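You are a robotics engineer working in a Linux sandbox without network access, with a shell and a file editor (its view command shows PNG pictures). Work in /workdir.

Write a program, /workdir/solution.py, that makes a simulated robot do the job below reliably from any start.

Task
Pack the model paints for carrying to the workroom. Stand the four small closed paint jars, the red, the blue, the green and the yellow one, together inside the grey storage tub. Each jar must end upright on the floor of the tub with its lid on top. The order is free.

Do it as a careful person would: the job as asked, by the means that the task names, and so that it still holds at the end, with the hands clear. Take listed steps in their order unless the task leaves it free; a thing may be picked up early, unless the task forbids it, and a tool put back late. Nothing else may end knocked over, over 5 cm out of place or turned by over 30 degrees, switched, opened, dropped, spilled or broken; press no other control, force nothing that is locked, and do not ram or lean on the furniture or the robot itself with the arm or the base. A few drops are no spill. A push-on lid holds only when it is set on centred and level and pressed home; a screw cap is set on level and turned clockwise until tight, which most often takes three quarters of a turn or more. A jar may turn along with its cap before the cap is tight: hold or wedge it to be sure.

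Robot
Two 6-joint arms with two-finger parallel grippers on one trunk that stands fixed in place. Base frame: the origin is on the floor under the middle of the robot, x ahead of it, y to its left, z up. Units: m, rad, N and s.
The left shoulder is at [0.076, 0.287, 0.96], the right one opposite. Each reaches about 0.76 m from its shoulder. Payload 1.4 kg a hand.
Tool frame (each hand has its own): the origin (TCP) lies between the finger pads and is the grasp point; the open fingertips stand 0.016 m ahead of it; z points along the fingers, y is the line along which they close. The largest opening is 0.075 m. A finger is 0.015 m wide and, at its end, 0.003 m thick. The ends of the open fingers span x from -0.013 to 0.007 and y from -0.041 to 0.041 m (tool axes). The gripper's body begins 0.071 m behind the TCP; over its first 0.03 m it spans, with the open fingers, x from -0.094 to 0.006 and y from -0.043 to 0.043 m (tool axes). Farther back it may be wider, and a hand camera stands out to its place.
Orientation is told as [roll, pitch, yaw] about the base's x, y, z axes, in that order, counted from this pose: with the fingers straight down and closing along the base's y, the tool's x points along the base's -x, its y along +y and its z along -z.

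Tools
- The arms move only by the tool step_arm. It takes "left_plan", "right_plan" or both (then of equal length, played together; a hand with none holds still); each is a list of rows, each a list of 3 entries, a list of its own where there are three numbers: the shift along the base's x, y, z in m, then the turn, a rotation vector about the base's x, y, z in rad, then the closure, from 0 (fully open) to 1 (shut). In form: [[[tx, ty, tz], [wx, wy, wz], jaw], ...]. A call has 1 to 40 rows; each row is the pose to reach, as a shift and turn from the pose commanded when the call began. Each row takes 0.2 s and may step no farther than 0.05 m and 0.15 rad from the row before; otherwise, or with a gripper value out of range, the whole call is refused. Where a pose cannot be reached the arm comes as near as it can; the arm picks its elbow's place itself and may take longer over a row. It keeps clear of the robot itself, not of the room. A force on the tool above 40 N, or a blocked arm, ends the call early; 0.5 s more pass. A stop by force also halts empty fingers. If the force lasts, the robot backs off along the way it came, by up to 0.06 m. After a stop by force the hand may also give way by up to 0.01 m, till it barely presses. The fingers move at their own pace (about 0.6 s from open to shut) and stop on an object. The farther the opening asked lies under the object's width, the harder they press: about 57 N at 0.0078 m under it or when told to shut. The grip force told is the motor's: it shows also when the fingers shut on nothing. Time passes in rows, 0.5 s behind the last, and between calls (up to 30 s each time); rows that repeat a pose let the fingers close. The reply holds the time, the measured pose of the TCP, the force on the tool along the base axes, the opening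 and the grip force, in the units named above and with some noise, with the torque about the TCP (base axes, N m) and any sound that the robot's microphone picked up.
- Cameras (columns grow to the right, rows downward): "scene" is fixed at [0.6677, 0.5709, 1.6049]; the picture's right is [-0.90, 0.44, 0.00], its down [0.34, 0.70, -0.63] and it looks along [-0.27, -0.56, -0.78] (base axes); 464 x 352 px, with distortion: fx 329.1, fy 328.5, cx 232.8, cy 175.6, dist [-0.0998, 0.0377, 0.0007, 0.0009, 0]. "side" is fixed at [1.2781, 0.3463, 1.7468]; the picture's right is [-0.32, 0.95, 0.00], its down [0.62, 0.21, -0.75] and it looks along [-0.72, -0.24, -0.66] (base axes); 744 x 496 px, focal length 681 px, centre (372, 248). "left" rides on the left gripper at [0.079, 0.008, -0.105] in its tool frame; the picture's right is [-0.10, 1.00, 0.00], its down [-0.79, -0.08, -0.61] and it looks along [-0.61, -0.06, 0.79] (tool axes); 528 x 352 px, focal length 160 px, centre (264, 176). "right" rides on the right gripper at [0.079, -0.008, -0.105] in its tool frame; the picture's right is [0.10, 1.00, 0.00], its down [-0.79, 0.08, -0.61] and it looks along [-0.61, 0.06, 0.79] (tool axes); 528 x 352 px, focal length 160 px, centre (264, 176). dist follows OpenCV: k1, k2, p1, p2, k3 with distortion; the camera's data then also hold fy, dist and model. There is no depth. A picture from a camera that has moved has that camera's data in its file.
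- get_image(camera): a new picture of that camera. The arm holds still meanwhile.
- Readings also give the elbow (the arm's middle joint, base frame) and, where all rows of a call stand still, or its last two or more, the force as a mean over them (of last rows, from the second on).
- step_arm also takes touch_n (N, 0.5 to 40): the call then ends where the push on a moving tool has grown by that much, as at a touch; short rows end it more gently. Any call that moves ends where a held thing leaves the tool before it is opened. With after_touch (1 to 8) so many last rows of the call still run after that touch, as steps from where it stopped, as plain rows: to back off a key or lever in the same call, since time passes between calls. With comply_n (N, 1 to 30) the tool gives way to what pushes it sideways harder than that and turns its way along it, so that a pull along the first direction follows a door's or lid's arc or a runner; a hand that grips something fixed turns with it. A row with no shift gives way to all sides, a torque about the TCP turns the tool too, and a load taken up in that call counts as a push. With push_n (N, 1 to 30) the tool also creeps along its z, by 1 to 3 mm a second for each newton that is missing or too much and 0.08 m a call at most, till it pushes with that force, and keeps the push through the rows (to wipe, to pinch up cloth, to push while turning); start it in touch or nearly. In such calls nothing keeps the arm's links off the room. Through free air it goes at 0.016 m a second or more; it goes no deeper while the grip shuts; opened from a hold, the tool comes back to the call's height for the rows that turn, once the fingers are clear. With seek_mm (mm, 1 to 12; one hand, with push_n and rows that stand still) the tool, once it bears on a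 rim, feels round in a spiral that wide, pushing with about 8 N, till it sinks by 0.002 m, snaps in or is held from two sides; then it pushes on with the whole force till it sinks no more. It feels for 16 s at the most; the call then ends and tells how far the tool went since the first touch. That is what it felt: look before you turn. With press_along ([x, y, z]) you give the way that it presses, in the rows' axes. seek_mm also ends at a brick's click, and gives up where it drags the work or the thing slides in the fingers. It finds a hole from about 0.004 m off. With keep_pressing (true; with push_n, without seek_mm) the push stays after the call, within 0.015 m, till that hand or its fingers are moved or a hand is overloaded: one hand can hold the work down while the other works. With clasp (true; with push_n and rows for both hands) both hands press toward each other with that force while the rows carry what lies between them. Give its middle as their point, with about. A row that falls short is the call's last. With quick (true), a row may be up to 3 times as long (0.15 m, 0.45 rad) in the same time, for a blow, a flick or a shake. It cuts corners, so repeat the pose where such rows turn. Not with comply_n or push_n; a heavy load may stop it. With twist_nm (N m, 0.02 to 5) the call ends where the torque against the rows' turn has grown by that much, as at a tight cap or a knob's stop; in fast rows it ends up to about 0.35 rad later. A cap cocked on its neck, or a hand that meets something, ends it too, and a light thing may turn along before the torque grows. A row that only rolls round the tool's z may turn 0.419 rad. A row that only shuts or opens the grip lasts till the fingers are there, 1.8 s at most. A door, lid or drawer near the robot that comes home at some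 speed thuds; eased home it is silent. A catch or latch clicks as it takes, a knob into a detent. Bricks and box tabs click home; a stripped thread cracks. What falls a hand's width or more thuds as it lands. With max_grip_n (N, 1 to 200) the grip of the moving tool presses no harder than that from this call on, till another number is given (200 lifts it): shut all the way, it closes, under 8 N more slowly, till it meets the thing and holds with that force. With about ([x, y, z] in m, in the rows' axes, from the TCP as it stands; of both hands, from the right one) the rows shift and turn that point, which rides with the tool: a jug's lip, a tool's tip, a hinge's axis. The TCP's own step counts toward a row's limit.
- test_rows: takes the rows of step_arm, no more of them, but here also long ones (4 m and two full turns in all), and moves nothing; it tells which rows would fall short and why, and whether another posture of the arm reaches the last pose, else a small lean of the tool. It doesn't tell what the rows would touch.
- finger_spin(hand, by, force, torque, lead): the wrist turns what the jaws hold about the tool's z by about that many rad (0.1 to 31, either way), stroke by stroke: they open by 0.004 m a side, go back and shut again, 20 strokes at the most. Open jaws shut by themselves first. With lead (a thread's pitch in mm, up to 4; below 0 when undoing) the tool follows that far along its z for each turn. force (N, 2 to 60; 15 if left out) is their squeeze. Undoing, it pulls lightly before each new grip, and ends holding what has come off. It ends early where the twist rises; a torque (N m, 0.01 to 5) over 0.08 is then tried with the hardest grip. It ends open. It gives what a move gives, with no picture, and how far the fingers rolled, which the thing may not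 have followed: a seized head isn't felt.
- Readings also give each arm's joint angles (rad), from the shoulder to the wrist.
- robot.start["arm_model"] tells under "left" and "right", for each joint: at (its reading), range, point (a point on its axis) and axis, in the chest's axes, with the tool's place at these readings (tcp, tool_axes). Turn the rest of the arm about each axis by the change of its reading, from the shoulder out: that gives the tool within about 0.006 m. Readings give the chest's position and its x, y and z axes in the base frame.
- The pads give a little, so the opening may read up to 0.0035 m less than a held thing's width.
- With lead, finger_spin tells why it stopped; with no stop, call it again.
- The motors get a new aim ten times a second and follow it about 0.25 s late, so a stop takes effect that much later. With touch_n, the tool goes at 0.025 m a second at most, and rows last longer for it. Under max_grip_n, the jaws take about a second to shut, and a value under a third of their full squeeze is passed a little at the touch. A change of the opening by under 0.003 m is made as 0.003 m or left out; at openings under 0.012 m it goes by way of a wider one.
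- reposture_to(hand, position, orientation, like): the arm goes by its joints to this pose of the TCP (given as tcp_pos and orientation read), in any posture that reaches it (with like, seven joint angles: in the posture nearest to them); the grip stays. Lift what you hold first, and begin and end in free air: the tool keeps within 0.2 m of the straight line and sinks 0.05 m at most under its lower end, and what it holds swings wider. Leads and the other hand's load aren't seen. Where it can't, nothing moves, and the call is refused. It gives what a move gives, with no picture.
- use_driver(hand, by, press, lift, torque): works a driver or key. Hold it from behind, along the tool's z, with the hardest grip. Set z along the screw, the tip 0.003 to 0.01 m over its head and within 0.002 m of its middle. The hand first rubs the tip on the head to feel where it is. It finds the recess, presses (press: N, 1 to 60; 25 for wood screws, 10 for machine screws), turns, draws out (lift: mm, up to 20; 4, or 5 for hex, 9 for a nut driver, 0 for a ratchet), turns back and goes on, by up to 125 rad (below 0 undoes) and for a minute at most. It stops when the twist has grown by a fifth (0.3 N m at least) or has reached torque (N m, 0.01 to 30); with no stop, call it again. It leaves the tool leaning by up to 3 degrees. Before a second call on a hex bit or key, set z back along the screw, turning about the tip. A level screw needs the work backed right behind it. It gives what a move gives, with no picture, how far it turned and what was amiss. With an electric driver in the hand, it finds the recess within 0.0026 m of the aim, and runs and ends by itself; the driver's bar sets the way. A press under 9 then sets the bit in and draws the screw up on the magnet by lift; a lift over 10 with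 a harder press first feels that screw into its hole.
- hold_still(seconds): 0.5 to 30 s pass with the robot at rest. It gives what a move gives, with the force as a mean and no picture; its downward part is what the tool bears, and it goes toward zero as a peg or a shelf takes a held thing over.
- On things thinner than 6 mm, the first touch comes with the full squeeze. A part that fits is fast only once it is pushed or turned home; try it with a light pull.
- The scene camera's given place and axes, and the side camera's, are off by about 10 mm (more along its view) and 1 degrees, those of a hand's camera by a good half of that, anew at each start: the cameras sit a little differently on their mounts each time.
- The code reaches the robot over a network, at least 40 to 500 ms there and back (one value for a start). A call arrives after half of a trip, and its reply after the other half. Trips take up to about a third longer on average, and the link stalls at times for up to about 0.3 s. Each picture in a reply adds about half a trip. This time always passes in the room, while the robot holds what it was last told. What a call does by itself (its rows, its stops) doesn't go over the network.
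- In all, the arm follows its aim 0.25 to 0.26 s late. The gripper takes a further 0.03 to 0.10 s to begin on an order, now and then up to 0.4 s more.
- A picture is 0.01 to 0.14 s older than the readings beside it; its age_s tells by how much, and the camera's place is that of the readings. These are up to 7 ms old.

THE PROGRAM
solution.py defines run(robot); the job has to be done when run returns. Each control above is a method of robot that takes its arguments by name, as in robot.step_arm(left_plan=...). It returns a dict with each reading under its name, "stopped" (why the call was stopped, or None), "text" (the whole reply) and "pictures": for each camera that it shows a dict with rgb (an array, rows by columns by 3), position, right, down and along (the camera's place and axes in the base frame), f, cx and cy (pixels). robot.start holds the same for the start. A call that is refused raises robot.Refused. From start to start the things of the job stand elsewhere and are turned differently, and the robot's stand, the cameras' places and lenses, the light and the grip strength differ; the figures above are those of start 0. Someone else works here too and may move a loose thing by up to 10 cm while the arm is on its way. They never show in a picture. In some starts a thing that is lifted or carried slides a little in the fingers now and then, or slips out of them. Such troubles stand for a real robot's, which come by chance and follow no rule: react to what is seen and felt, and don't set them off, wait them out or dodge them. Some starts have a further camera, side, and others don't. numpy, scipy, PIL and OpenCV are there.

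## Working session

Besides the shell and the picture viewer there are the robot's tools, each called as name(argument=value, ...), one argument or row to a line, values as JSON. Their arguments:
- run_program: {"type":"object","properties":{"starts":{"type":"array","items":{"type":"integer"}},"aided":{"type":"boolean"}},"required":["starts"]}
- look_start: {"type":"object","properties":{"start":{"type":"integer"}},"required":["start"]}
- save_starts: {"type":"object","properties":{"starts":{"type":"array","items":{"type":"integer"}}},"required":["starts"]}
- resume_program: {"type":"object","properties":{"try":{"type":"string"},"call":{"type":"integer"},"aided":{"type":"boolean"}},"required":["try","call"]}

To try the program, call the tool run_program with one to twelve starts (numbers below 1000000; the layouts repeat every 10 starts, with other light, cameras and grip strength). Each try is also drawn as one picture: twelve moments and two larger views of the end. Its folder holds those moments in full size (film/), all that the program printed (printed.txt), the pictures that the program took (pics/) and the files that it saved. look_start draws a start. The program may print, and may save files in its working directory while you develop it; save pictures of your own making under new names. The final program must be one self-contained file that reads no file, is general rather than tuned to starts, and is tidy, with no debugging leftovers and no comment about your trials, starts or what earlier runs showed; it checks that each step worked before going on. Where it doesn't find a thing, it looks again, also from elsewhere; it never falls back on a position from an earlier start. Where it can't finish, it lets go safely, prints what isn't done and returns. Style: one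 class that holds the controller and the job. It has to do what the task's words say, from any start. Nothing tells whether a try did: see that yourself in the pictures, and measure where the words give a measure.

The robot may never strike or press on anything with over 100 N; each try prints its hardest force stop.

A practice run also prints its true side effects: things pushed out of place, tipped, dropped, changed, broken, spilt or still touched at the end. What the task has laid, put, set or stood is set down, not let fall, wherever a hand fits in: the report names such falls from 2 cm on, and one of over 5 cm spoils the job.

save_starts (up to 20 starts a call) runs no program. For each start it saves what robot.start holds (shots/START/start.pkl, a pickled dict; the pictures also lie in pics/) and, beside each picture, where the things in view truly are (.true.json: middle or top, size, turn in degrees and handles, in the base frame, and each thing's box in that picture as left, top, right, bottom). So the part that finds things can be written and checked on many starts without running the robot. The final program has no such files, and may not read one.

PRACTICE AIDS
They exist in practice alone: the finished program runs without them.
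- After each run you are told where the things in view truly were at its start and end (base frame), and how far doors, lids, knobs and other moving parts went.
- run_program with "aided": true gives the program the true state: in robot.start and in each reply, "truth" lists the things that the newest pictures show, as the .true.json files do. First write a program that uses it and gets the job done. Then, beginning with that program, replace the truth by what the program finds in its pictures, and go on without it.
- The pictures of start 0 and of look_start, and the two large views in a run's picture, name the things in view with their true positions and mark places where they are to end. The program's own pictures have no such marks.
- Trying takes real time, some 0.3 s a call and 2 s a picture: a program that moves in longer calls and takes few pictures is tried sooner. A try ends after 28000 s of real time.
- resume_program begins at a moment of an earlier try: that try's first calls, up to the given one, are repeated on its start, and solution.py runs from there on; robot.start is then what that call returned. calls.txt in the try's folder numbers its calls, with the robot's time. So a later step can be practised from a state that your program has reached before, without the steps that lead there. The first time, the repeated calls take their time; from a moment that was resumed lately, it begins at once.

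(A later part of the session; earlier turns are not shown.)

```bash
cd /workdir && cat src/60_job.py trace.py pics.py
```

```text
    # ------------------------------------------------------------------ the job

    def calibrate(self):
        """Parks both hands and finds where their cameras sit."""
        first = [self.make_view(arm.name, self.state["pictures"][arm.name]) for arm in self.arms]
        for arm, view in zip(self.arms, first):
            self.park(arm)
            self.calibrate_mount(arm, [view, self.look(arm.name)])

    def look_around(self):
        """Looks for the tub and the jars with all cameras, from further places while any is missing."""
        missing = list(COLOURS)
        for lookout in LOOKOUTS:
            for arm in self.arms:
                self.park(arm, lookout)
            views = [self.look(camera) for camera in self.cameras]
            in_place = self.tub is not None and np.median([self.anchor(view, 0.7) for view in views]) > 0.55
            if in_place or self.find_tub(views):
                missing = [colour for colour in missing if not self.locate(colour, views)]
            if not missing:
                break
        for colour in missing:
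            if colour in self.jars:
                self.jars[colour].checked = False
        for jar in self.jars.values():
            if self.outside_tub(jar.centre) > 0:
                self.homes.setdefault(jar.colour, jar.centre[:2])
        return missing

    def glance(self, arm, colour):
        """Brings the jars up to date from one hand's camera, and searches further if this jar is not seen."""
        view = self.look(arm.name)
        self.anchor(view, 0.7)
        if self.locate(colour, [view]):
            return True
        if colour in self.look_around() and not self.packed(self.jars[colour]):
            del self.jars[colour]
        return False

    def packed(self, jar):
        return self.outside_tub(jar.centre) < 0 and jar.axis[2] > 0

    def go_over(self, arm, place, angles):
        """Takes an empty hand over a place, with the other hand out of its way."""
        for other in self.arms:
            if other is not arm:
                self.park(other)
        return self.rise(arm) and self.move(arm, np.r_[place[:2], self.desk + CARRY_HEIGHT], angles)

    def approach(self, plan):
        """Brings the open hand over a jar and looks at it. False if the jar is not as the plan has it."""
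        plan.arm.gap = plan.width + PICK_PLAY
        self.go_over(plan.arm, plan.jar.centre, plan.angles)
        if not self.glance(plan.arm, plan.jar.colour):
            return False
        jar = self.jars[plan.jar.colour]
        return np.linalg.norm(jar.centre - plan.jar.centre) < 0.015 and jar.axis @ plan.jar.axis > 0.97

    def track(self, arm, colour):
        """Looks at a jar from close by and corrects its place and the hand's height. False if it has gone."""
        jar, view = self.jars[colour], self.look(arm.name)
        sway = 0.0 if jar.axis[2] else 0.08
        fit = self.fit_jar(view, colour, jar.centre, jar.axis, 0.008, sway)
        if fit.shown > 0.85 and fit.match > 0.75:
            rise = np.clip(jar.centre[2] - fit.centre[2], -0.004, 0.004)
            self.adopt_error(view, view.error + np.r_[0, 0, 0, rise * UP])
        fit = self.fit_jar(view, colour, jar.centre, jar.axis, np.array([0.008, 0.008, 0.0003]), sway)
        if fit.shown < 0.3:
            return True
        if fit.match < 0.55:
            return False
        self.note_jar(colour, fit.centre, fit.axis, True)
        return np.linalg.norm(fit.centre - jar.centre) < 0.012

    def pick(self, plan):
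        """Comes down on a jar in stages, looking at it from each, and grips it."""
        arm, colour = plan.arm, plan.jar.colour
        picks = self.pick_options(arm, self.jars[colour], plan.width)
        if not len(picks.cost):
            return False
        angles = picks.angles[np.argmin(picks.cost + (picks.angles - plan.angles) ** 2 @ [10, 60, 0])]

        def aim():
            return self.grip_point(self.jars[colour], plan.width, angles[2:])[0]

        if np.abs(angles - plan.angles).max() > 0.15:
            self.go_over(arm, aim(), angles)
        for height, within in ((0.06, 0.005), (0.037, 0.002), (0.0, 0.002)):
            if not self.move(arm, aim() + height * UP, angles, 0.012, within):
                self.setbacks.append((aim(), angles))
                return False
            if not self.track(arm, colour):
                return False
        if np.linalg.norm(aim() - self.pads(arm)[0]) > 0.0025 and not self.move(arm, aim(), angles, 0.012, 0.002):
            return False
        self.set_gap(arm, 0.0)
        if abs(self.state[arm.name + "_finger_gap"] + 0.001 - plan.width) > 0.005:
            self.setbacks.append((aim(), angles))
            self.set_gap(arm, plan.width + PICK_PLAY)
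            return False
        jar, (point, tool) = self.jars[colour], self.pads(arm)
        self.load = SimpleNamespace(arm=arm, jar=jar, width=plan.width, point=point, angles=angles,
                                    offset=(jar.centre - point) @ tool * [1, 0, 1],
                                    axis=self.as_held(jar.axis @ tool, plan.width))
        return True

    def check_load(self, view):
        """Sees how the jar sits in the fingers. False if it has left them."""
        load = self.load
        if not self.holding(load.arm):
            return False
        point, tool = self.pads(load.arm)
        fit = self.fit_jar(view, load.jar.colour, point + tool @ load.offset, tool @ load.axis, 0.012, 0.04)
        if fit.shown > 0.7 and fit.match > 0.65:
            load.offset = (fit.centre - point) @ tool * [1, 0, 1]
            load.axis = self.as_held(fit.axis @ tool, load.width)
        return True

    def hang(self, angles):
        """How far the held jar reaches below the pads when the hand is at these angles."""
        tool = self.attitude(*angles)
        return self.rest_height(tool @ self.load.axis) - (tool @ self.load.offset)[2]

    def carry_to(self, place, angles):
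        """Takes the held jar over a place, high enough to pass the tub's rim."""
        arm, height = self.load.arm, CARRY_HEIGHT + max(self.hang(angles) - GRIP_HEIGHT, 0)
        return self.rise(arm, height=height) and self.move(arm, np.r_[place[:2], self.desk + height], angles, 0.025)

    def choose_spot(self, plan):
        """Fits the plan's spot to how the jar now sits in the hand. Tells how much it changed."""
        load = self.load
        spots = self.tub_spots() if self.outside_tub(plan.spot) < 0 else self.desk_spots()
        pitches = np.degrees(plan.spot_angles[1]) + np.arange(-15, 16, 3)
        ways = self.place_options(load.arm, spots, pitches, load.width, plan.upright, self.others([load.jar]), plan.reserved)
        change = np.linalg.norm(ways.grips - plan.spot, axis=1) + 0.1 * np.abs(ways.angles - plan.spot_angles).sum(axis=1)
        cost = self.resting_costs(load.arm, ways, load.axis[None], plan.upright)[:, 0] + 5 * change
        if not np.isfinite(cost).any():
            return np.inf
        plan.spot, plan.spot_angles = ways.grips[cost.argmin()], ways.angles[cost.argmin()]
        return change[cost.argmin()]

    def deliver(self, plan):
        """Lifts the held jar, takes it over its spot, looks, and sets it down."""
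        arm = plan.arm
        if not self.rise(arm, self.load.angles) or not self.check_load(self.look(arm.name)):
            return False
        for attempt in range(5):
            if not self.carry_to(plan.spot, plan.spot_angles):
                return False
            view = self.look(arm.name)
            if self.anchor(view, 0.7) < 0.55 and self.outside_tub(plan.spot) < 0:
                return False
            if not self.check_load(view):
                return False
            change = self.choose_spot(plan)
            if change == np.inf:
                return False
            if change > 0.07 and attempt < 2:
                continue
            if (change < 0.012 or self.carry_to(plan.spot, plan.spot_angles)) and self.set_down(plan.spot, plan.spot_angles):
                return True
            if not self.holding(arm):
                return False
            self.setbacks.append((plan.spot, plan.spot_angles))
        return False

    def set_down(self, place, angles):
        """Lowers the held jar until the ground stops it, and opens the fingers there."""
        load, arm = self.load, self.load.arm
        spot = np.r_[place[:2], self.ground(place) + self.hang(angles)]
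        if not self.move(arm, spot + 0.05 * UP, angles, 0.018, 0.004):
            return False
        if not self.move(arm, spot + 0.008 * UP, angles, 0.012, 0.05):
            return False
        heights = [self.pads(arm)[0][2]]
        while len(heights) < 4 or heights[-4] - heights[-1] > 0.003:
            if heights[-1] < spot[2] - 0.03 or not self.send(arm, np.outer([0.5, 1], [0, 0, -0.004, 0, 0, 0])):
                return False
            heights.append(self.pads(arm)[0][2])
        point, tool = self.pads(arm)
        if point[2] > spot[2] + 0.018 or not self.holding(arm):
            return False
        self.send(arm, [[0, 0, 0.007, 0, 0, 0]])
        self.set_gap(arm, load.width + RELEASE_PLAY)
        self.note_jar(load.jar.colour, point + tool @ load.offset, tool @ load.axis, False)
        self.load = None
        self.rise(arm, angles)
        return True

    def put_back(self):
        """Frees the hand: a jar that it still holds goes back to where it was taken from."""
        load, arm = self.load, self.load.arm
        if self.holding(arm):
            self.carry_to(load.point, load.angles)
            if self.check_load(self.look(arm.name)):
                self.set_down(load.point, load.angles)
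        if not self.holding(arm):
            self.load = None
            self.rise(arm)
            self.set_gap(arm, FULL_GAP)

    def inspect(self, jar):
        """Looks at a jar in the tub from right above it."""
        arm = max(self.arms, key=lambda arm: arm.side * jar.centre[1])
        bearing = self.bearing(arm, jar.centre)
        arm.gap = FULL_GAP
        self.go_over(arm, jar.centre[:2] + 0.04 * np.array([np.cos(bearing), np.sin(bearing)]), np.array([bearing, 0, 0]))
        self.glance(arm, jar.colour)

    def pack(self):
        self.calibrate()
        self.look_around()
        fresh, inspected = True, set()
        for _ in range(MOST_ROUNDS):
            waiting = [jar for jar in self.jars.values() if not self.packed(jar)]
            unsure = [jar for jar in self.jars.values()
                      if self.packed(jar) and not jar.checked and jar.colour not in inspected]
            plan = self.next_plan(waiting) if waiting and not unsure else None
            if unsure:
                inspected.add(unsure[0].colour)
                self.inspect(unsure[0])
            elif plan:
                fresh = False
                if not self.approach(plan):
                    continue
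                inspected.clear()
                if self.pick(plan):
                    if not self.deliver(plan):
                        self.put_back()
                    elif self.outside_tub(plan.spot) > 0:
                        self.detours_made[plan.jar.colour] += 1
                if self.load:
                    return
                self.rise(plan.arm)
                self.glance(plan.arm, plan.jar.colour)
            elif fresh:
                return
            else:
                self.look_around()
                fresh = True

    def run(self):
        try:
            self.pack()
        except self.robot.Refused as refusal:
            print("The robot refused a move:", refusal)
        if self.load:
            self.put_back()
        if not self.load:
            for arm in self.arms:
                self.park(arm)
        undone = [colour for colour in COLOURS if colour not in self.jars or not self.packed(self.jars[colour])]
        if undone:
            print("Not done: these jars are not seen upright in the tub:", ", ".join(undone))
        else:
            print("Done: all four jars stand upright in the tub.")


def run(robot):
    PaintPacker(robot).run()


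# ---- development tracing (not part of the final file)
def run(robot):
    import pickle,time,functools,traceback
    np.set_printoptions(precision=3,suppress=True,linewidth=200)
    out=[];log=[];depth=[0]
    def fmt(x):
        if isinstance(x,SimpleNamespace):
            if hasattr(x,'match'): return '%s%s ax%s m%.2f s%.2f l%.2f'%(x.colour,x.centre,x.axis.round(2),x.match,x.shown,x.label)
            if hasattr(x,'spot'): return '<%s %s %s %s->%s %s c%.1f>'%(x.jar.colour,x.arm.name,x.jar.centre,np.degrees(x.angles).round(),x.spot,np.degrees(x.spot_angles).round(),x.cost)
            return getattr(x,'name',None) or getattr(x,'colour','?')
        if isinstance(x,(list,tuple)): return '['+' '.join(map(fmt,x))+']'
        if isinstance(x,(float,np.floating)): return '%.3f'%x
        if isinstance(x,dict): return 'all'
        if isinstance(x,np.ndarray) and x.size>6: return '..'
        return str(x)
    c=PaintPacker(robot);stack=[]
    def say(s): out.append('%6.1f %s%s'%(c.state['clock'],' '*len(stack),s))
    c.say=say
    def wrap(n,pre,extra=None):
        if not hasattr(c,n): return
        f=getattr(c,n)
        def g(*a,**k):
            if n=='fit_jar' and stack[-1:] not in(['track'],['check_load']): return f(*a,**k)
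            if pre: say(n+' '+' '.join(map(fmt,a)))
            stack.append(n);n0=calls[0]
            try: r=f(*a,**k)
            finally: stack.pop()
            say(('/'+n if pre else n+' '+(' '.join(map(fmt,a)) if n!='fit_jar' else ''))+' => '+fmt(r)+(' '+extra(a,calls[0]-n0) if extra else ''))
            if r is False or r is np.False_: ev.append('%s@%d'%(n,c.state['clock']))
            return r
        setattr(c,n,g)
    calls=[0];ev=[]
    er=lambda e:'%s %s'%(np.degrees(e[:3]).round(1),(e[3:]*1000).round())
    for n in('look_around','approach','pick','deliver','set_down','put_back','inspect'): wrap(n,True)
    for n in('fit_jar','calibrate_mount','set_gap','next_plan','choose_spot'): wrap(n,False)
    wrap('find_tub',False,lambda a,k:'%s %s'%(c.tub,c.desk))
    wrap('track',False,lambda a,k:er(a[0].error))
    wrap('anchor',False,lambda a,k:er(a[0].error))
    wrap('locate',False,lambda a,k:'%s %s'%(c.jars[a[0]].centre,[c.jars[a[0]].axis.round(2).tolist(),bool(c.jars[a[0]].checked)]) if a[0] in c.jars else '')
    wrap('check_load',False,lambda a,k:'%s %s'%((c.load.offset*1000).round(),c.load.axis))
    wrap('move',False,lambda a,k:'n%d miss %s F%s gap %s'%(k,((c.pads(a[0])[0]-a[1])*1000).round(1),c.state[a[0].name+'_contact_force'],c.state[a[0].name+'_finger_gap']))
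    send=c.send
    def send2(arm,rows,*a,**k):
        r=send(arm,rows,*a,**k);calls[0]+=1;s=c.state
        ex=[l[:150] for l in s['text'].split('\n') if not l.startswith(('left_','right_','chest','clock','left joints','right joints'))]
        if s['stopped'] or ex: say('!! %s %s'%(s['stopped'],ex));ev.append('!!%s@%d'%('slip' if 'left the tool' in s['text'] else 'short' if 'out of reach' in s['text'] else str(s['stopped'] or ex)[-50:],s['clock']))
        if stack[-1:]==['set_down']: say('z %.4f F%s'%(c.pads(arm)[0][2],s[arm.name+'_contact_force']))
        return r
    c.send=send2
    def look(camera):
        for l in log[:-4]: l['view']={'error':l['view']['error']}
        o=robot.get_image(camera=camera);v=c.make_view(camera,o['pictures'][camera])
        log.append(dict(tag='/'.join(stack),cam=camera,pic=o['pictures'][camera],truth=o.get('truth'),state={k:x for k,x in c.state.items() if k not in('pictures','truth')},view=v.__dict__,tub=c.tub,desk=c.desk,jars={k:(j.centre,j.axis) for k,j in c.jars.items()}))
        say('pic %d %s'%(len(log)-1,camera)+(' '+' '.join('%s/%d'%(t['centre'],t['tilt']) for t in o['truth'] if t['name']=='paint pot') if o.get('truth') else ''))
        return v
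    c.look=look
    try: (EXPERIMENT(c) if 'EXPERIMENT' in globals() else c.run())
    except Exception: out.append(traceback.format_exc());print(out[-1][-400:])
    for l in log: l['error']=l.pop('view')['error']
    pickle.dump(dict(log=log,mount=[a.mount for a in c.arms],start={k:x for k,x in robot.start.items()},tub=c.tub,desk=c.desk),open('log2.pkl','wb'))
    open('out.txt','w').write('\n'.join(out));import resource;print('t=%d %dMB'%(c.state['clock'],resource.getrusage(0).ru_maxrss//1000),' '.join(ev)[:300])
from dev import *
D=pickle.load(open(f'runs/{sys.argv[1]}/log2.pkl','rb'));ims=[]
for k in map(int,sys.argv[2:]):
    l=D['log'][k];im=cv2.resize(np.ascontiguousarray(l['pic']['rgb'][:,:,::-1]),(528,352));cv2.putText(im,'%d %s %s'%(k,l['tag'],l['cam']),(4,16),0,.6,(0,255,255),2);ims.append(im)
cv2.imwrite('view/z.png',grid(ims,min(3,len(ims))))
```

```bash
cd /workdir && cat src/*.py trace.py > solution.py && python -c "import solution" && ls runs && cat dev.py | head -60
```

```text
002_start11
003_start0
003_start4
004_start1
004_start10
004_start14
004_start2
004_start3
004_start5
004_start6
004_start7
004_start8
004_start9
005_start0
005_start3
006_start21
006_start22
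006_start24
006_start25
006_start26
006_start27
006_start28
006_start29
006_start3
006_start30
006_start33
006_start34
from lib import *
import glob,os,time,sys
cv2.setNumThreads(1)
_src=''.join(open(f).read() for f in sorted(glob.glob('/workdir/src/*.py')))
open('/tmp/joined.py','w').write(_src); exec(compile(_src,'/tmp/joined.py','exec'))
def blank(state):
    c=PaintPacker.__new__(PaintPacker);c.state=state;c.arms=[c.build_arm(h) for h in ARMS];c.camera_errors={};c.random=np.random.default_rng(0);c.jars={};c.desk=.756;c.tub=None
    return c
def tub_of(T):
    for t in T:
        if t['name']=='tub': return np.r_[t['top'][:2],np.radians(t['yaw'])]
def jars_of(T): return dict(zip(COLOURS,[t for t in T if t['name']=='paint pot']))
def true_error(c,view,T):
    H,W=view.rgb.shape[:2]
    T=[t for t in T if 'box' in t and 'size' in t and 'centre' in t and t.get('tilt',9)==0 and t['box'][0]>0 and t['box'][1]>0 and t['box'][2]<W and t['box'][3]<H and t['name'] not in('desk lamp',)]
    def res(x):
        r=[x[:3]/.1,x[3:]/.01]
        for th in T:
            uv=c.project(view,corners(th),x)[0]+.5;b=np.r_[uv.min(0),uv.max(0)]-th['box']
            r.append(b if th['name']=='storage tub' else np.r_[b[0]+b[2],b[1]+b[3]]/2)
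        return np.concatenate(r)
    o=least_squares(res,np.zeros(6),loss='soft_l1',x_scale=.01);return o.x,len(T),np.abs(o.fun[6:]).mean() if T else 9
def draw_tub(c,v,im,pose,err,col):
    R=Rot.from_euler('z',pose[2]).as_matrix();s=np.array([[1,-1,0],[1,1,0],[-1,1,0],[-1,-1,0]])*[.15,.11,0];e=np.roll(s,-1,0)
    P=np.vstack([c.along_segments(a,b,n)[0] for a,b,n in((s,e,12),(s+.11*UP,e+.11*UP,30),(s,s+.11*UP,8))])@R.T+pose[[0,1,3]]
    for u,w in c.project(v,P,err)[0]:
        if 0<u<im.shape[1] and 0<w<im.shape[0]: cv2.circle(im,(int(round(u)),int(round(w))),1,col,-1)
def records(f,kinds):
    L=pickle.load(open(f,'rb'));cal=pickle.load(open(f.replace('log','cal'),'rb'));c=blank(load(cal['n']))
    for a,m in zip(c.arms,cal['mount']):a.mount=m
    for (tag,cam,o,st),(e,q,n) in zip(L,cal['E2']):
        if tag.split(':')[0] not in kinds: continue
        c.state=st;v=c.make_view(cam,o['pictures'][cam]);v.error=e;v.q=q;v.n=n;c.tub=tub_of(o['truth']);c.n=cal['n']
        yield c,tag,v,jars_of(o['truth'])
LOGS=sorted(glob.glob('/workdir/runs/00[34]_*/log.pkl'))
def jar_tile(c,v,j,text='',size=160):
    u=c.project(v,j.centre[None])[0,0];o=c.camera_poses(v,v.error);r=max(10,.045*v.focal[0]/((j.centre-o[0][0])@o[1][0,:,2]))
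    g=np.stack(np.meshgrid(np.linspace(-r,r,size),np.linspace(-r,r,size)),-1)+u
    im=cv2.remap(v.rgb[:,:,::-1].copy(),g.astype(np.float32),None,cv2.INTER_CUBIC);org,rays=c.rays(v,g.reshape(-1,2))
    for m in c.render_jar(org,rays,j.centre[None],j.axis[None],1e-4):
        cs,_=cv2.findContours((m.reshape(size,size)>.5).astype(np.uint8),cv2.RETR_LIST,cv2.CHAIN_APPROX_NONE)
        for k in cs:
            for p in k[::3,0]: im[p[1],p[0]]=(255,0,255)
    for i,t in enumerate(text.split('\n')): cv2.putText(im,t,(2,11+12*i),0,.4,(0,0,0),3);cv2.putText(im,t,(2,11+12*i),0,.4,(255,255,255),1)
    return im
KW,KE,KP=[float(x) for x in os.environ.get('K','.5,4,2').split(',')]
def records2(name):
    D=pickle.load(open(f'/workdir/runs/{name}/log2.pkl','rb'));c=PaintPacker(SimpleNamespace(start=D['start']))
    for a,m in zip(c.arms,D['mount']):a.mount=m
    for k,l in enumerate(D['log'][2:],2):
        c.state=l['state'];c.tub=D['tub'] if l['tub'] is None else l['tub'];c.desk=l['desk'] or D['desk']
        v=c.make_view(l['cam'],l['pic']);c.adopt_error(v,l['error']);yield c,k,v,l
```

run_program(
  starts=[29,27,22,3,21,26,33],
)

```text
start 29: the program ran to its end; ended at 241 s after 168 calls; force stops 0; side effects: none; picture: runs/007_start29/film.png
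truly, at the start (base frame, m): paint pot middle [0.511, -0.373, 0.78], turned -3.0 degrees; tub top [0.508, -0.034, 0.76], turned 93.0 degrees; paint pot middle [0.543, -0.261, 0.78], turned -152.0 degrees; paint pot middle [0.572, 0.242, 0.78], turned 66.0 degrees; paint pot middle [0.418, 0.175, 0.78], turned -31.0 degrees; storage tub middle [0.508, -0.034, 0.811], turned 93.0 degrees
truly, at the end (base frame, m): paint pot middle [0.503, -0.14, 0.784], turned 152.0 degrees; tub top [0.508, -0.034, 0.76], turned 93.0 degrees; paint pot middle [0.5, -0.053, 0.784], turned 133.0 degrees; paint pot middle [0.5, 0.071, 0.784], turned -101.0 degrees; paint pot middle [0.442, 0.014, 0.784], turned -108.0 degrees; storage tub middle [0.508, -0.034, 0.811], turned 93.0 degrees; usb stick middle [0.69, -0.31, 0.76], turned 160.0 degrees
truly, parts that move: desk lamp switch turns from 0 (shut) to 40 (open) degrees: -0 at the start, -0 to -0 on the way, -0 at the end; desk lamp arm turns from -15 (shut) to 35 (open) degrees: 0.1 at the start, 0.1 to 0.1 on the way, 0.1 at the end; calculator plus key slides from 0 (shut) to 2 (open) mm: -0 at the start, -0 to -0 on the way, -0 at the end; calculator equals key slides from 0 (shut) to 2 (open) mm: -0 at the start, -0 to -0 on the way, -0 at the end; calculator minus key slides from 0 (shut) to 2 (open) mm: -0 at the start, -0 to -0 on the way, -0 at the end; calculator point key slides from 0 (shut) to 2 (open) mm: -0 at the start, -0 to -0 on the way, -0 at the end; calculator three key slides from 0 (shut) to 2 (open) mm: -0 at the start, -0 to -0 on the way, -0 at the end; calculator zero key slides from 0 (shut) to 2 (open) mm: -0 at the start, -0 to -0 on the way, -0 at the end
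Done: all four jars stand upright in the tub.
t=239 241MB !!slip@189 move@189 deliver@189

start 27: the program ran to its end; ended at 201 s after 154 calls; force stops 0; side effects: none; picture: runs/007_start27/film.png
truly, at the start (base frame, m): paint pot middle [0.559, -0.297, 0.78], turned 78.0 degrees; tub top [0.429, 0.026, 0.76], turned -89.0 degrees; paint pot middle [0.513, -0.195, 0.78], turned -142.0 degrees; paint pot middle [0.562, 0.227, 0.78], turned -147.0 degrees; paint pot middle [0.499, 0.351, 0.78], turned 172.0 degrees; storage tub middle [0.429, 0.026, 0.811], turned -89.0 degrees; desk lamp middle [0.655, -0.45, 1.041], turned 90.0 degrees
truly, at the end (base frame, m): paint pot middle [0.433, 0.045, 0.784], turned 171.0 degrees; tub top [0.429, 0.026, 0.76], turned -89.0 degrees; paint pot middle [0.45, -0.076, 0.784], turned -4.0 degrees; paint pot middle [0.362, -0.008, 0.784], turned 119.0 degrees; paint pot middle [0.414, 0.129, 0.784], turned 65.0 degrees; desk lamp middle [0.655, -0.45, 1.041], turned 90.0 degrees; storage tub middle [0.429, 0.026, 0.811], turned -89.0 degrees; usb stick middle [0.64, -0.26, 0.76], turned 160.0 degrees; desk lamp switch middle [0.692, -0.42, 0.783], turned to -0.0 degrees (shut 0.0, open 40.0); model lorry middle [0.67, 0.2, 0.776], turned 110.0 degrees; desk lamp arm middle [0.646, -0.134, 1.292], turned to 0.1 degrees (shut -15.0, open 35.0)
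truly, parts that move: desk lamp switch turns from 0 (shut) to 40 (open) degrees: -0 at the start, -0 to -0 on the way, -0 at the end; desk lamp arm turns from -15 (shut) to 35 (open) degrees: 0.1 at the start, 0.1 to 0.1 on the way, 0.1 at the end; calculator zero key slides from 0 (shut) to 2 (open) mm: -0 at the start, -0 to -0 on the way, -0 at the end; calculator point key slides from 0 (shut) to 2 (open) mm: -0 at the start, -0 to -0 on the way, -0 at the end; calculator one key slides from 0 (shut) to 2 (open) mm: -0 at the start, -0 to -0 on the way, -0 at the end; calculator equals key slides from 0 (shut) to 2 (open) mm: -0 at the start, -0 to -0 on the way, -0 at the end; calculator two key slides from 0 (shut) to 2 (open) mm: -0 at the start, -0 to -0 on the way, -0 at the end; calculator four key slides from 0 (shut) to 2 (open) mm: -0 at the start, -0 to -0 on the way, -0 at the end
Done: all four jars stand upright in the tub.
t=201 243MB

start 22: the program ran to its end; ended at 242 s after 157 calls; force stops 0; side effects: none; picture: runs/007_start22/film.png
truly, at the start (base frame, m): paint pot middle [0.453, -0.402, 0.78], turned -66.0 degrees; tub top [0.549, 0.032, 0.76], turned 172.0 degrees; paint pot middle [0.623, -0.353, 0.78], turned -145.0 degrees; paint pot middle [0.521, 0.275, 0.78], turned -7.0 degrees; paint pot middle [0.558, 0.397, 0.78], turned 91.0 degrees; storage tub middle [0.549, 0.032, 0.811], turned 172.0 degrees
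truly, at the end (base frame, m): paint pot middle [0.507, -0.028, 0.784], turned 45.0 degrees; tub top [0.549, 0.032, 0.76], turned 172.0 degrees; paint pot middle [0.584, 0.022, 0.784], turned -134.0 degrees; paint pot middle [0.444, 0.047, 0.784], turned -31.0 degrees; paint pot middle [0.523, 0.099, 0.784], turned -95.0 degrees; storage tub middle [0.549, 0.032, 0.811], turned 172.0 degrees
truly, parts that move: calculator zero key slides from 0 (shut) to 2 (open) mm: -0 at the start, -0 to -0 on the way, -0 at the end; calculator point key slides from 0 (shut) to 2 (open) mm: -0 at the start, -0 to -0 on the way, -0 at the end; calculator one key slides from 0 (shut) to 2 (open) mm: -0 at the start, -0 to -0 on the way, -0 at the end; calculator equals key slides from 0 (shut) to 2 (open) mm: -0 at the start, -0 to -0 on the way, -0 at the end; calculator two key slides from 0 (shut) to 2 (open) mm: -0 at the start, -0 to -0 on the way, -0 at the end; calculator plus key slides from 0 (shut) to 2 (open) mm: -0 at the start, -0 to -0 on the way, -0 at the end; calculator three key slides from 0 (shut) to 2 (open) mm: -0 at the start, -0 to -0 on the way, -0 at the end; calculator four key slides from 0 (shut) to 2 (open) mm: -0 at the start, -0 to -0 on the way, -0 at the end
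Done: all four jars stand upright in the tub.
t=240 238MB track@134 pick@134

start 3: the program ran to its end; ended at 231 s after 153 calls; force stops 0; side effects: none; picture: runs/007_start3/film.png
truly, at the start (base frame, m): paint pot middle [0.483, -0.383, 0.78], turned -32.0 degrees; tub top [0.514, -0.084, 0.76], turned -95.0 degrees; paint pot middle [0.461, -0.283, 0.78], turned -178.0 degrees; paint pot middle [0.558, 0.17, 0.78], turned 75.0 degrees; paint pot middle [0.369, 0.315, 0.78], turned -86.0 degrees; storage tub middle [0.514, -0.084, 0.811], turned -95.0 degrees
truly, at the end (base frame, m): paint pot middle [0.478, -0.148, 0.784], turned 27.0 degrees; tub top [0.514, -0.084, 0.76], turned -96.0 degrees; paint pot middle [0.452, -0.058, 0.784], turned -113.0 degrees; paint pot middle [0.545, -0.097, 0.784], turned 27.0 degrees; paint pot middle [0.498, 0.021, 0.784], turned 179.0 degrees; storage tub middle [0.514, -0.084, 0.811], turned -96.0 degrees
truly, parts that move: desk lamp switch turns from 0 (shut) to 40 (open) degrees: -0 at the start, -0 to -0 on the way, -0 at the end; calculator plus key slides from 0 (shut) to 2 (open) mm: -0 at the start, -0 to -0 on the way, -0 at the end; calculator equals key slides from 0 (shut) to 2 (open) mm: -0 at the start, -0 to -0 on the way, -0 at the end; desk lamp arm turns from -15 (shut) to 35 (open) degrees: 0.1 at the start, 0.1 to 0.1 on the way, 0.1 at the end; calculator minus key slides from 0 (shut) to 2 (open) mm: -0 at the start, -0 to -0 on the way, -0 at the end; calculator point key slides from 0 (shut) to 2 (open) mm: -0 at the start, -0 to -0 on the way, -0 at the end; calculator three key slides from 0 (shut) to 2 (open) mm: -0 at the start, -0 to -0 on the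 way, -0 at the end; calculator zero key slides from 0 (shut) to 2 (open) mm: -0 at the start, -0 to -0 on the way, -0 at the end
Done: all four jars stand upright in the tub.
t=229 241MB track@30 pick@30

start 21: the program ran to its end; ended at 197 s after 144 calls; force stops 0; side effects: none; picture: runs/007_start21/film.png
truly, at the start (base frame, m): paint pot middle [0.521, -0.285, 0.78], turned 73.0 degrees; tub top [0.426, -0.022, 0.76], turned -10.0 degrees; paint pot middle [0.419, -0.286, 0.78], turned 122.0 degrees; paint pot middle [0.55, 0.305, 0.78], turned 57.0 degrees; paint pot middle [0.379, 0.28, 0.78], turned -86.0 degrees; storage tub middle [0.426, -0.022, 0.811], turned -10.0 degrees
truly, at the end (base frame, m): paint pot middle [0.482, -0.107, 0.784], turned -159.0 degrees; tub top [0.426, -0.022, 0.76], turned -10.0 degrees; paint pot middle [0.368, -0.079, 0.784], turned -161.0 degrees; paint pot middle [0.448, -0.011, 0.784], turned 48.0 degrees; paint pot middle [0.346, 0.006, 0.784], turned -98.0 degrees; desk lamp middle [0.655, -0.4, 1.041], turned 90.0 degrees; storage tub middle [0.426, -0.022, 0.811], turned -10.0 degrees; usb stick middle [0.64, -0.21, 0.76], turned 160.0 degrees; model lorry middle [0.67, 0.25, 0.776], turned 110.0 degrees; desk lamp switch middle [0.692, -0.37, 0.783], turned to -0.0 degrees (shut 0.0, open 40.0)
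truly, parts that move: desk lamp switch turns from 0 (shut) to 40 (open) degrees: -0 at the start, -0 to -0 on the way, -0 at the end; desk lamp arm turns from -15 (shut) to 35 (open) degrees: 0.1 at the start, 0.1 to 0.1 on the way, 0.1 at the end; calculator plus key slides from 0 (shut) to 2 (open) mm: -0 at the start, -0 to -0 on the way, -0 at the end; calculator equals key slides from 0 (shut) to 2 (open) mm: -0 at the start, -0 to -0 on the way, -0 at the end; calculator minus key slides from 0 (shut) to 2 (open) mm: -0 at the start, -0 to -0 on the way, -0 at the end; calculator zero key slides from 0 (shut) to 2 (open) mm: -0 at the start, -0 to -0 on the way, -0 at the end; calculator point key slides from 0 (shut) to 2 (open) mm: -0 at the start, -0 to -0 on the way, -0 at the end; calculator one key slides from 0 (shut) to 2 (open) mm: -0 at the start, -0 to -0 on the way, -0 at the end
Done: all four jars stand upright in the tub.
t=196 243MB !!short@53

start 26: the program ran to its end; ended at 201 s after 144 calls; force stops 0; side effects: none; picture: runs/007_start26/film.png
truly, at the start (base frame, m): paint pot middle [0.439, -0.262, 0.78], turned 38.0 degrees; tub top [0.421, 0.018, 0.76], turned -175.0 degrees; paint pot middle [0.508, -0.289, 0.78], turned 146.0 degrees; paint pot middle [0.551, 0.203, 0.78], turned -64.0 degrees; paint pot middle [0.449, 0.173, 0.78], turned -88.0 degrees; storage tub middle [0.421, 0.018, 0.811], turned -175.0 degrees; usb stick middle [0.64, -0.26, 0.76], turned 160.0 degrees; desk lamp arm middle [0.646, -0.134, 1.292], turned to 0.1 degrees (shut -15.0, open 35.0)
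truly, at the end (base frame, m): paint pot middle [0.441, 0.006, 0.784], turned 41.0 degrees; tub top [0.421, 0.018, 0.76], turned -175.0 degrees; paint pot middle [0.357, -0.037, 0.784], turned -124.0 degrees; paint pot middle [0.42, 0.079, 0.784], turned 140.0 degrees; paint pot middle [0.32, 0.039, 0.784], turned -176.0 degrees; desk lamp middle [0.655, -0.45, 1.041], turned 90.0 degrees; usb stick middle [0.64, -0.26, 0.76], turned 160.0 degrees; storage tub middle [0.421, 0.018, 0.811], turned -175.0 degrees; desk lamp switch middle [0.692, -0.42, 0.783], turned to -0.0 degrees (shut 0.0, open 40.0); desk lamp arm middle [0.646, -0.134, 1.292], turned to 0.1 degrees (shut -15.0, open 35.0); model lorry middle [0.67, 0.2, 0.776], turned 110.0 degrees
truly, parts that move: desk lamp arm turns from -15 (shut) to 35 (open) degrees: 0.1 at the start, 0.1 to 0.1 on the way, 0.1 at the end; desk lamp switch turns from 0 (shut) to 40 (open) degrees: -0 at the start, -0 to -0 on the way, -0 at the end; calculator plus key slides from 0 (shut) to 2 (open) mm: -0 at the start, -0 to -0 on the way, -0 at the end; calculator minus key slides from 0 (shut) to 2 (open) mm: -0 at the start, -0 to -0 on the way, -0 at the end; calculator equals key slides from 0 (shut) to 2 (open) mm: -0 at the start, -0 to -0 on the way, -0 at the end; calculator point key slides from 0 (shut) to 2 (open) mm: -0 at the start, -0 to -0 on the way, -0 at the end; calculator zero key slides from 0 (shut) to 2 (open) mm: -0 at the start, -0 to -0 on the way, -0 at the end; calculator three key slides from 0 (shut) to 2 (open) mm: -0 at the start, -0 to -0 on the way, -0 at the end
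Done: all four jars stand upright in the tub.
t=200 251MB

start 33: the program ran to its end; ended at 276 s after 221 calls; force stops 0; side effects: none; picture: runs/007_start33/film.png
truly, at the start (base frame, m): paint pot middle [0.483, -0.383, 0.78], turned -32.0 degrees; tub top [0.514, -0.084, 0.76], turned -95.0 degrees; paint pot middle [0.461, -0.283, 0.78], turned -177.0 degrees; paint pot middle [0.558, 0.17, 0.78], turned 75.0 degrees; paint pot middle [0.369, 0.315, 0.78], turned -86.0 degrees; storage tub middle [0.514, -0.084, 0.811], turned -95.0 degrees
truly, at the end (base frame, m): paint pot middle [0.48, -0.146, 0.784], turned 27.0 degrees; tub top [0.514, -0.084, 0.76], turned -95.0 degrees; paint pot middle [0.446, -0.059, 0.784], turned -112.0 degrees; paint pot middle [0.586, -0.051, 0.784], turned -22.0 degrees; paint pot middle [0.494, 0.021, 0.784], turned 180.0 degrees; storage tub middle [0.514, -0.084, 0.811], turned -95.0 degrees
truly, parts that move: desk lamp switch turns from 0 (shut) to 40 (open) degrees: -0 at the start, -0 to -0 on the way, -0 at the end; calculator plus key slides from 0 (shut) to 2 (open) mm: -0 at the start, -0 to -0 on the way, -0 at the end; calculator equals key slides from 0 (shut) to 2 (open) mm: -0 at the start, -0 to -0 on the way, -0 at the end; desk lamp arm turns from -15 (shut) to 35 (open) degrees: 0.1 at the start, 0.1 to 0.1 on the way, 0.1 at the end; calculator minus key slides from 0 (shut) to 2 (open) mm: -0 at the start, -0 to -0 on the way, -0 at the end; calculator point key slides from 0 (shut) to 2 (open) mm: -0 at the start, -0 to -0 on the way, -0 at the end; calculator three key slides from 0 (shut) to 2 (open) mm: -0 at the start, -0 to -0 on the way, -0 at the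 end; calculator zero key slides from 0 (shut) to 2 (open) mm: -0 at the start, -0 to -0 on the way, -0 at the end
Done: all four jars stand upright in the tub.
t=275 257MB !!slip@152 move@152 deliver@152 locate@156 track@217 pick@217
```

```bash
cd /workdir && awk '$1>=140 && $1<=235' runs/007_start33/out.txt | grep -v " z 0\." | cut -c1-190
```

```text
 143.4  move left [0.553 0.171 0.823] [-0.078  0.524  0.   ] 0.012 0.002 => True n4 miss [ 0.5  0.2 -0.8] F[4.1, -0.8, 0.8] gap 0.0612
 143.4   pic 29 left
 143.4   fit_jar  => green[0.551 0.169 0.779] ax[0. 0. 1.] m0.84 s0.97 l0.79
 143.4   fit_jar  => green[0.551 0.169 0.776] ax[0. 0. 1.] m0.80 s0.98 l0.79
 143.4  track left green => True [-3.5  0.8  2.7] [-6.  1. -5.]
 145.6  move left [0.551 0.169 0.786] [-0.078  0.524  0.   ] 0.012 0.002 => True n2 miss [ 0.4 -0.4 -0. ] F[-0.1, 0.2, 2.0] gap 0.0612
 145.6   pic 30 left
 145.6   fit_jar  => green[0.547 0.17  0.778] ax[0. 0. 1.] m0.80 s0.98 l0.18
 145.6   fit_jar  => green[0.547 0.17  0.776] ax[0. 0. 1.] m0.80 s0.98 l0.13
 145.6  track left green => True [-3.5  0.8  2.7] [-6.  1. -6.]
 148.1  move left [0.547 0.17  0.786] [-0.078  0.524  0.   ] 0.012 0.002 => True n3 miss [-0.4  0.3 -1.8] F[4.3, 0.1, -3.7] gap 0.0612
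 150.1  set_gap left 0.000 => True
 150.1 /pick => True
 150.1 deliver <green left [0.557 0.171 0.776] [-5. 30.  0.]->[ 0.53  -0.085  0.79 ] [-54.  35.   0.] c5.0>
 152.7   !! stopped in row 5 (left hand): the held thing left the tool; the commanded pose is now the measured one ['stopped in row 5 (left hand): the held thing left the tool; the commanded
 152.7  move left [0.548 0.17  0.927] [-0.078  0.524  0.   ] => False n1 miss [  1.6   0.4 -67.7] F[-0.1, 0.0, -0.7] gap 0.0
 152.7 /deliver => False
 152.7 put_back 
 154.8  move left [0.55  0.17  0.927] [-0.077  0.527 -0.   ] => True n2 miss [0.5 0.2 1.3] F[0.2, 1.0, -2.7] gap 0.0
 156.2  set_gap left 0.075 => True
 156.2 /put_back => None
 156.2 pic 31 left
 156.2 anchor left 0.700 => 0.810 [-3.4  0.3  3.4] [-4.  1. -5.]
 156.2 locate green [left] => False [0.547 0.17  0.776] [[0.0, 0.0, 1.0], True]
 156.2 look_around 
 159.4  move left [0.35  0.34  0.947] [0.   0.35 0.  ] => True n1 miss [ 4.9 -3.2  9.1] F[4.6, -0.8, 0.3] gap 0.0749
 160.6  move left [0.35 0.34 1.04] [0.   0.35 0.  ] => True n1 miss [-5.6  1.3 -1. ] F[-3.8, -1.4, -3.9] gap 0.0749
 160.6  pic 32 scene
 160.6  pic 33 right
 160.6  pic 34 left
 160.6  pic 35 side
 160.6  anchor scene 0.700 => 0.585 [-0.1  0.   0.2] [-1. -5.  3.]
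 160.6  anchor right 0.700 => 0.873 [-1.1 -0.2  2.3] [-2. -0. -6.]
 160.6  anchor left 0.700 => 0.739 [-3.  -1.1  3.5] [-1. -1. -2.]
 160.6  anchor side 0.700 => 0.858 [-0.7  0.2 -0. ] [1. 3. 1.]
 160.6  locate red [scene right left side] => True [ 0.481 -0.146  0.78 ] [[0.0, 0.0, 1.0], True]
 160.6  locate blue [scene right left side] => True [ 0.446 -0.059  0.78 ] [[0.0, 0.0, 1.0], True]
 160.6  locate green [scene right left side] => True [0.513 0.173 0.769] [[-1.0, 0.03, -0.0], False]
 160.6  locate yellow [scene right left side] => True [0.494 0.021 0.78 ] [[0.0, 0.0, 1.0], True]
 160.6 /look_around => []
 160.6 next_plan [green] => <green left [0.513 0.173 0.769] [-1.  0.  0.]->[0.371 0.319 0.773] [4. 0. 0.] c10.5>
 160.6 approach <green left [0.513 0.173 0.769] [-1.  0.  0.]->[0.371 0.319 0.773] [4. 0. 0.] c10.5>
 172.0  move left [0.513 0.173 0.927] [-0.011  0.     0.   ] => True n1 miss [0.4 3.  3.5] F[-10.9, 2.7, -2.7] gap 0.06
 172.0  pic 36 left
 172.0  anchor left 0.700 => 0.844 [-2.   0.1  4. ] [ 1.  2. -4.]
 172.0  locate green [left] => True [0.513 0.173 0.769] [[-1.0, 0.05, -0.0], True]
 172.0 /approach => True
 172.0 pick <green left [0.513 0.173 0.769] [-1.  0.  0.]->[0.371 0.319 0.773] [4. 0. 0.] c10.5>
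 175.2  move left [0.507 0.173 0.832] [-0.011  0.     0.   ] 0.012 0.005 => True n1 miss [ 1.2 -1.3  1.2] F[-10.7, 3.8, -0.9] gap 0.06
 175.2   pic 37 left
 175.2   fit_jar  => green[0.513 0.172 0.774] ax[-1.    0.03 -0.02] m0.89 s0.97 l0.83
 175.2   fit_jar  => green[0.513 0.172 0.769] ax[-1.    0.03 -0.01] m0.88 s0.98 l0.84
 175.2  track left green => True [-2.   0.1  4. ] [ 1.  2. -8.]
 179.6  move left [0.507 0.172 0.809] [-0.011  0.     0.   ] 0.012 0.002 => True n5 miss [ 0.9 -0.4 -0.4] F[12.5, -4.1, -1.6] gap 0.06
 179.6   pic 38 left
 179.6   fit_jar  => green[0.513 0.172 0.771] ax[-1.    0.05 -0.02] m0.90 s0.97 l0.81
 179.6   fit_jar  => green[0.513 0.172 0.769] ax[-1.    0.05 -0.02] m0.90 s0.96 l0.81
 179.6  track left green => True [-2.   0.1  4. ] [ 1.  2. -9.]
 185.4  move left [0.507 0.173 0.772] [-0.011  0.     0.   ] 0.012 0.002 => True n6 miss [-2.1  0.5 -2.7] F[-3.3, 1.2, -1.3] gap 0.06
 185.4   pic 39 left
 185.4   fit_jar  => green[0.515 0.173 0.766] ax[-1.    0.04  0.  ] m0.88 s0.98 l0.75
 185.4   fit_jar  => green[0.515 0.173 0.769] ax[-1.    0.04  0.01] m0.89 s0.97 l0.76
 185.4  track left green => True [-2.   0.1  4. ] [ 1.  2. -6.]
 190.2  move left [0.509 0.173 0.772] [-0.011  0.     0.   ] 0.012 0.002 => True n6 miss [-2.6  0.4 -2.9] F[-1.1, 0.2, -0.3] gap 0.06
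 192.0  set_gap left 0.000 => True
 192.0 /pick => True
 192.0 deliver <green left [0.513 0.173 0.769] [-1.  0.  0.]->[0.371 0.319 0.773] [4. 0. 0.] c10.5>
 195.3  move left [0.506 0.174 0.927] [-0.011  0.     0.   ] => True n2 miss [-0.6  0.2  0.6] F[13.9, -4.3, 3.1] gap 0.0338
 195.3  pic 40 left
 195.3   fit_jar  => green[0.511 0.174 0.932] ax[-0.99 -0.   -0.15] m0.87 s0.98 l0.66
 195.3  check_load left => True [-6. -0. -3.] [ 1.    -0.     0.018]
 197.7  move left [0.371 0.319 0.927] [0.063 0.    0.   ] 0.025 => True n1 miss [ 0.8 -2.1  5.2] F[6.6, 0.1, 1.4] gap 0.0338
 197.7  pic 41 left
 197.7  anchor left 0.700 => 0.717 [-1.8 -0.6  4.1] [ 1.  0. -3.]
 197.7   fit_jar  => green[0.379 0.316 0.937] ax[-1.   -0.07 -0.01] m0.87 s0.97 l0.73
 197.7  check_load left => True [-7. -0. -2.] [ 1.    -0.    -0.013]
 197.7  choose_spot <green left [0.513 0.173 0.769] [-1.  0.  0.]->[0.371 0.319 0.773] [4. 0. 0.] c10.5> => 0.000
 197.7  set_down [0.371 0.319 0.773] [0.063 0.    0.   ]
 201.2   move left [0.371 0.319 0.818] [0.063 0.    0.   ] 0.018 0.004 => True n2 miss [-1.8  0.6 -0.5] F[0.5, 0.1, 0.9] gap 0.0338
 202.6   move left [0.371 0.319 0.776] [0.063 0.    0.   ] 0.012 0.050 => True n1 miss [ 1.6  0.3 -0.3] F[-0.5, -0.7, 0.7] gap 0.0338
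 208.3   set_gap left 0.054 => True
 211.5   move left [0.371 0.32  0.927] [0.063 0.    0.   ] => True n2 miss [0.3 1.3 0.9] F[1.7, -1.3, -1.5] gap 0.054
 211.5  /set_down => True
 211.5 /deliver => True
 211.5 pic 42 left
 211.5 anchor left 0.700 => 0.679 [-1.8 -0.   4.3] [ 1.  1. -1.]
 211.5 locate green [left] => True [0.364 0.321 0.776] [[0.0, 0.0, 1.0], True]
 211.5 next_plan [green] => <green left [0.364 0.321 0.776] [ 4. 30.  0.]->[ 0.566 -0.053  0.79 ] [-35.  35.   0.] c4.9>
 211.5 approach <green left [0.364 0.321 0.776] [ 4. 30.  0.]->[ 0.566 -0.053  0.79 ] [-35.  35.   0.] c4.9>
 214.4  move left [0.364 0.321 0.927] [0.069 0.524 0.   ] => True n1 miss [2.7 0.1 3.4] F[5.2, -0.1, 1.2] gap 0.0608
 214.4  pic 43 left
 214.4  anchor left 0.700 => 0.683 [-3.3 -1.   2.5] [-1. -1. -2.]
 214.4  locate green [left] => True [0.363 0.319 0.776] [[0.0, 0.0, 1.0], True]
 214.4 /approach => True
 214.4 pick <green left [0.364 0.321 0.776] [ 4. 30.  0.]->[ 0.566 -0.053  0.79 ] [-35.  35.   0.] c4.9>
 217.4  move left [0.363 0.319 0.846] [0.064 0.524 0.   ] 0.012 0.005 => True n1 miss [-0.2  1.3  2.7] F[-3.7, -1.5, 0.5] gap 0.0608
 217.4   pic 44 left
 217.4   fit_jar  => green[0.395 0.318 0.835] ax[0. 0. 1.] m0.00 s0.40 l0.00
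 217.4   fit_jar  => green[0.353 0.262 0.776] ax[0. 0. 1.] m0.00 s0.35 l-0.08
 217.4  track left green => False [-3.3 -1.   2.5] [-1. -1. -2.]
 217.4 /pick => False
 219.1 move left [0.363 0.321 0.927] [ 0.063  0.534 -0.003] => True n1 miss [-3.4 -1.4 -6.7] F[0.2, 0.3, -2.9] gap 0.0608
 219.1 pic 45 left
 219.1 anchor left 0.700 => 0.707 [-3.3 -1.4  3. ] [-2. -1. -2.]
 219.1 locate green [left] => True [0.451 0.253 0.769] [[0.75, -0.66, 0.0], True]
 219.1 next_plan [green] => <green left [0.451 0.253 0.769] [-47. -25.  10.]->[ 0.582 -0.055  0.79 ] [-19.  50.   0.] c10.2>
 219.1 approach <green left [0.451 0.253 0.769] [-47. -25.  10.]->[ 0.582 -0.055  0.79 ] [-19.  50.   0.] c10.2>
 224.5  move left [0.451 0.253 0.927] [-0.818 -0.436  0.175] => True n1 miss [1.  0.6 6.7] F[-7.9, 4.2, -2.1] gap 0.0608
 224.5  pic 46 left
 224.5  anchor left 0.700 => 0.871 [-1.8 -2.4  4.4] [-2.  3. -5.]
 224.5  locate green [left] => True [0.452 0.256 0.769] [[0.76, -0.65, 0.0], True]
 224.5 /approach => True
 224.5 pick <green left [0.451 0.253 0.769] [-47. -25.  10.]->[ 0.582 -0.055  0.79 ] [-19.  50.   0.] c10.2>
 227.8  move left [0.456 0.252 0.835] [-0.722 -0.349  0.087] 0.012 0.005 => True n1 miss [ 1.4 -1.7  2. ] F[-1.8, -0.2, 1.5] gap 0.0608
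 227.8   pic 47 left
 227.8   fit_jar  => green[0.451 0.257 0.778] ax[ 0.77 -0.64  0.01] m0.87 s0.96 l0.87
 227.8   fit_jar  => green[0.452 0.256 0.77 ] ax[ 0.76 -0.65  0.01] m0.86 s0.97 l0.88
 227.8  track left green => True [-1.8 -2.4  4.4] [-2.  3. -9.]
 229.8  move left [0.456 0.252 0.812] [-0.722 -0.349  0.087] 0.012 0.002 => True n2 miss [ 1.2 -0.1 -0.9] F[0.6, -1.0, 0.5] gap 0.0608
 229.8   pic 48 left
 229.8   fit_jar  => green[0.451 0.257 0.772] ax[ 0.76 -0.65  0.01] m0.88 s0.96 l0.86
 229.8   fit_jar  => green[0.451 0.257 0.769] ax[ 0.76 -0.65  0.01] m0.87 s0.96 l0.86
 229.8  track left green => True [-1.8 -2.4  4.4] [ -2.   3. -12.]
 231.9  move left [0.455 0.253 0.775] [-0.722 -0.349  0.087] 0.012 0.002 => True n2 miss [-1.4  0.6 -1. ] F[-3.1, 1.1, 1.1] gap 0.0608
 231.9   pic 49 left
 231.9   fit_jar  => green[0.451 0.256 0.766] ax[ 0.76 -0.65  0.01] m0.84 s0.94 l0.86
 231.9   fit_jar  => green[0.451 0.256 0.77 ] ax[ 0.76 -0.65  0.  ] m0.84 s0.94 l0.86
 231.9  track left green => True [-1.8 -2.4  4.4] [-2.  3. -9.]
 233.7  move left [0.455 0.252 0.775] [-0.722 -0.349  0.087] 0.012 0.002 => True n2 miss [ 0.8  0.1 -1.8] F[5.1, -0.9, -0.7] gap 0.0608
```

View /workdir/runs/007_start33/film.png

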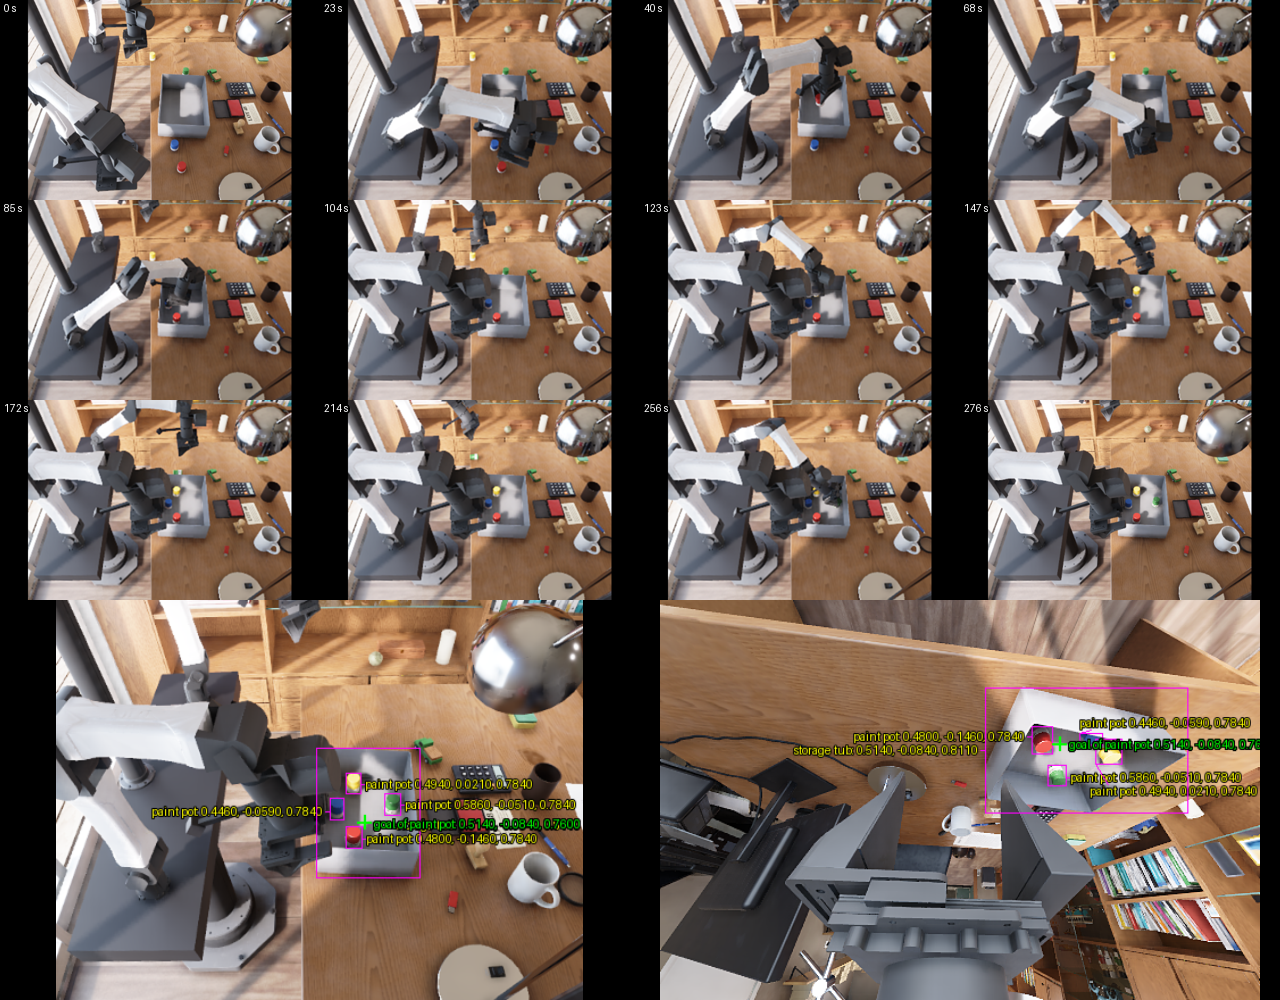

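```bash
cd /workdir && export OMP_NUM_THREADS=1 OPENBLAS_NUM_THREADS=1 && python pics.py 007_start33 31 36 41 42 43 44 45 49 50
```

```text
(no output)
```

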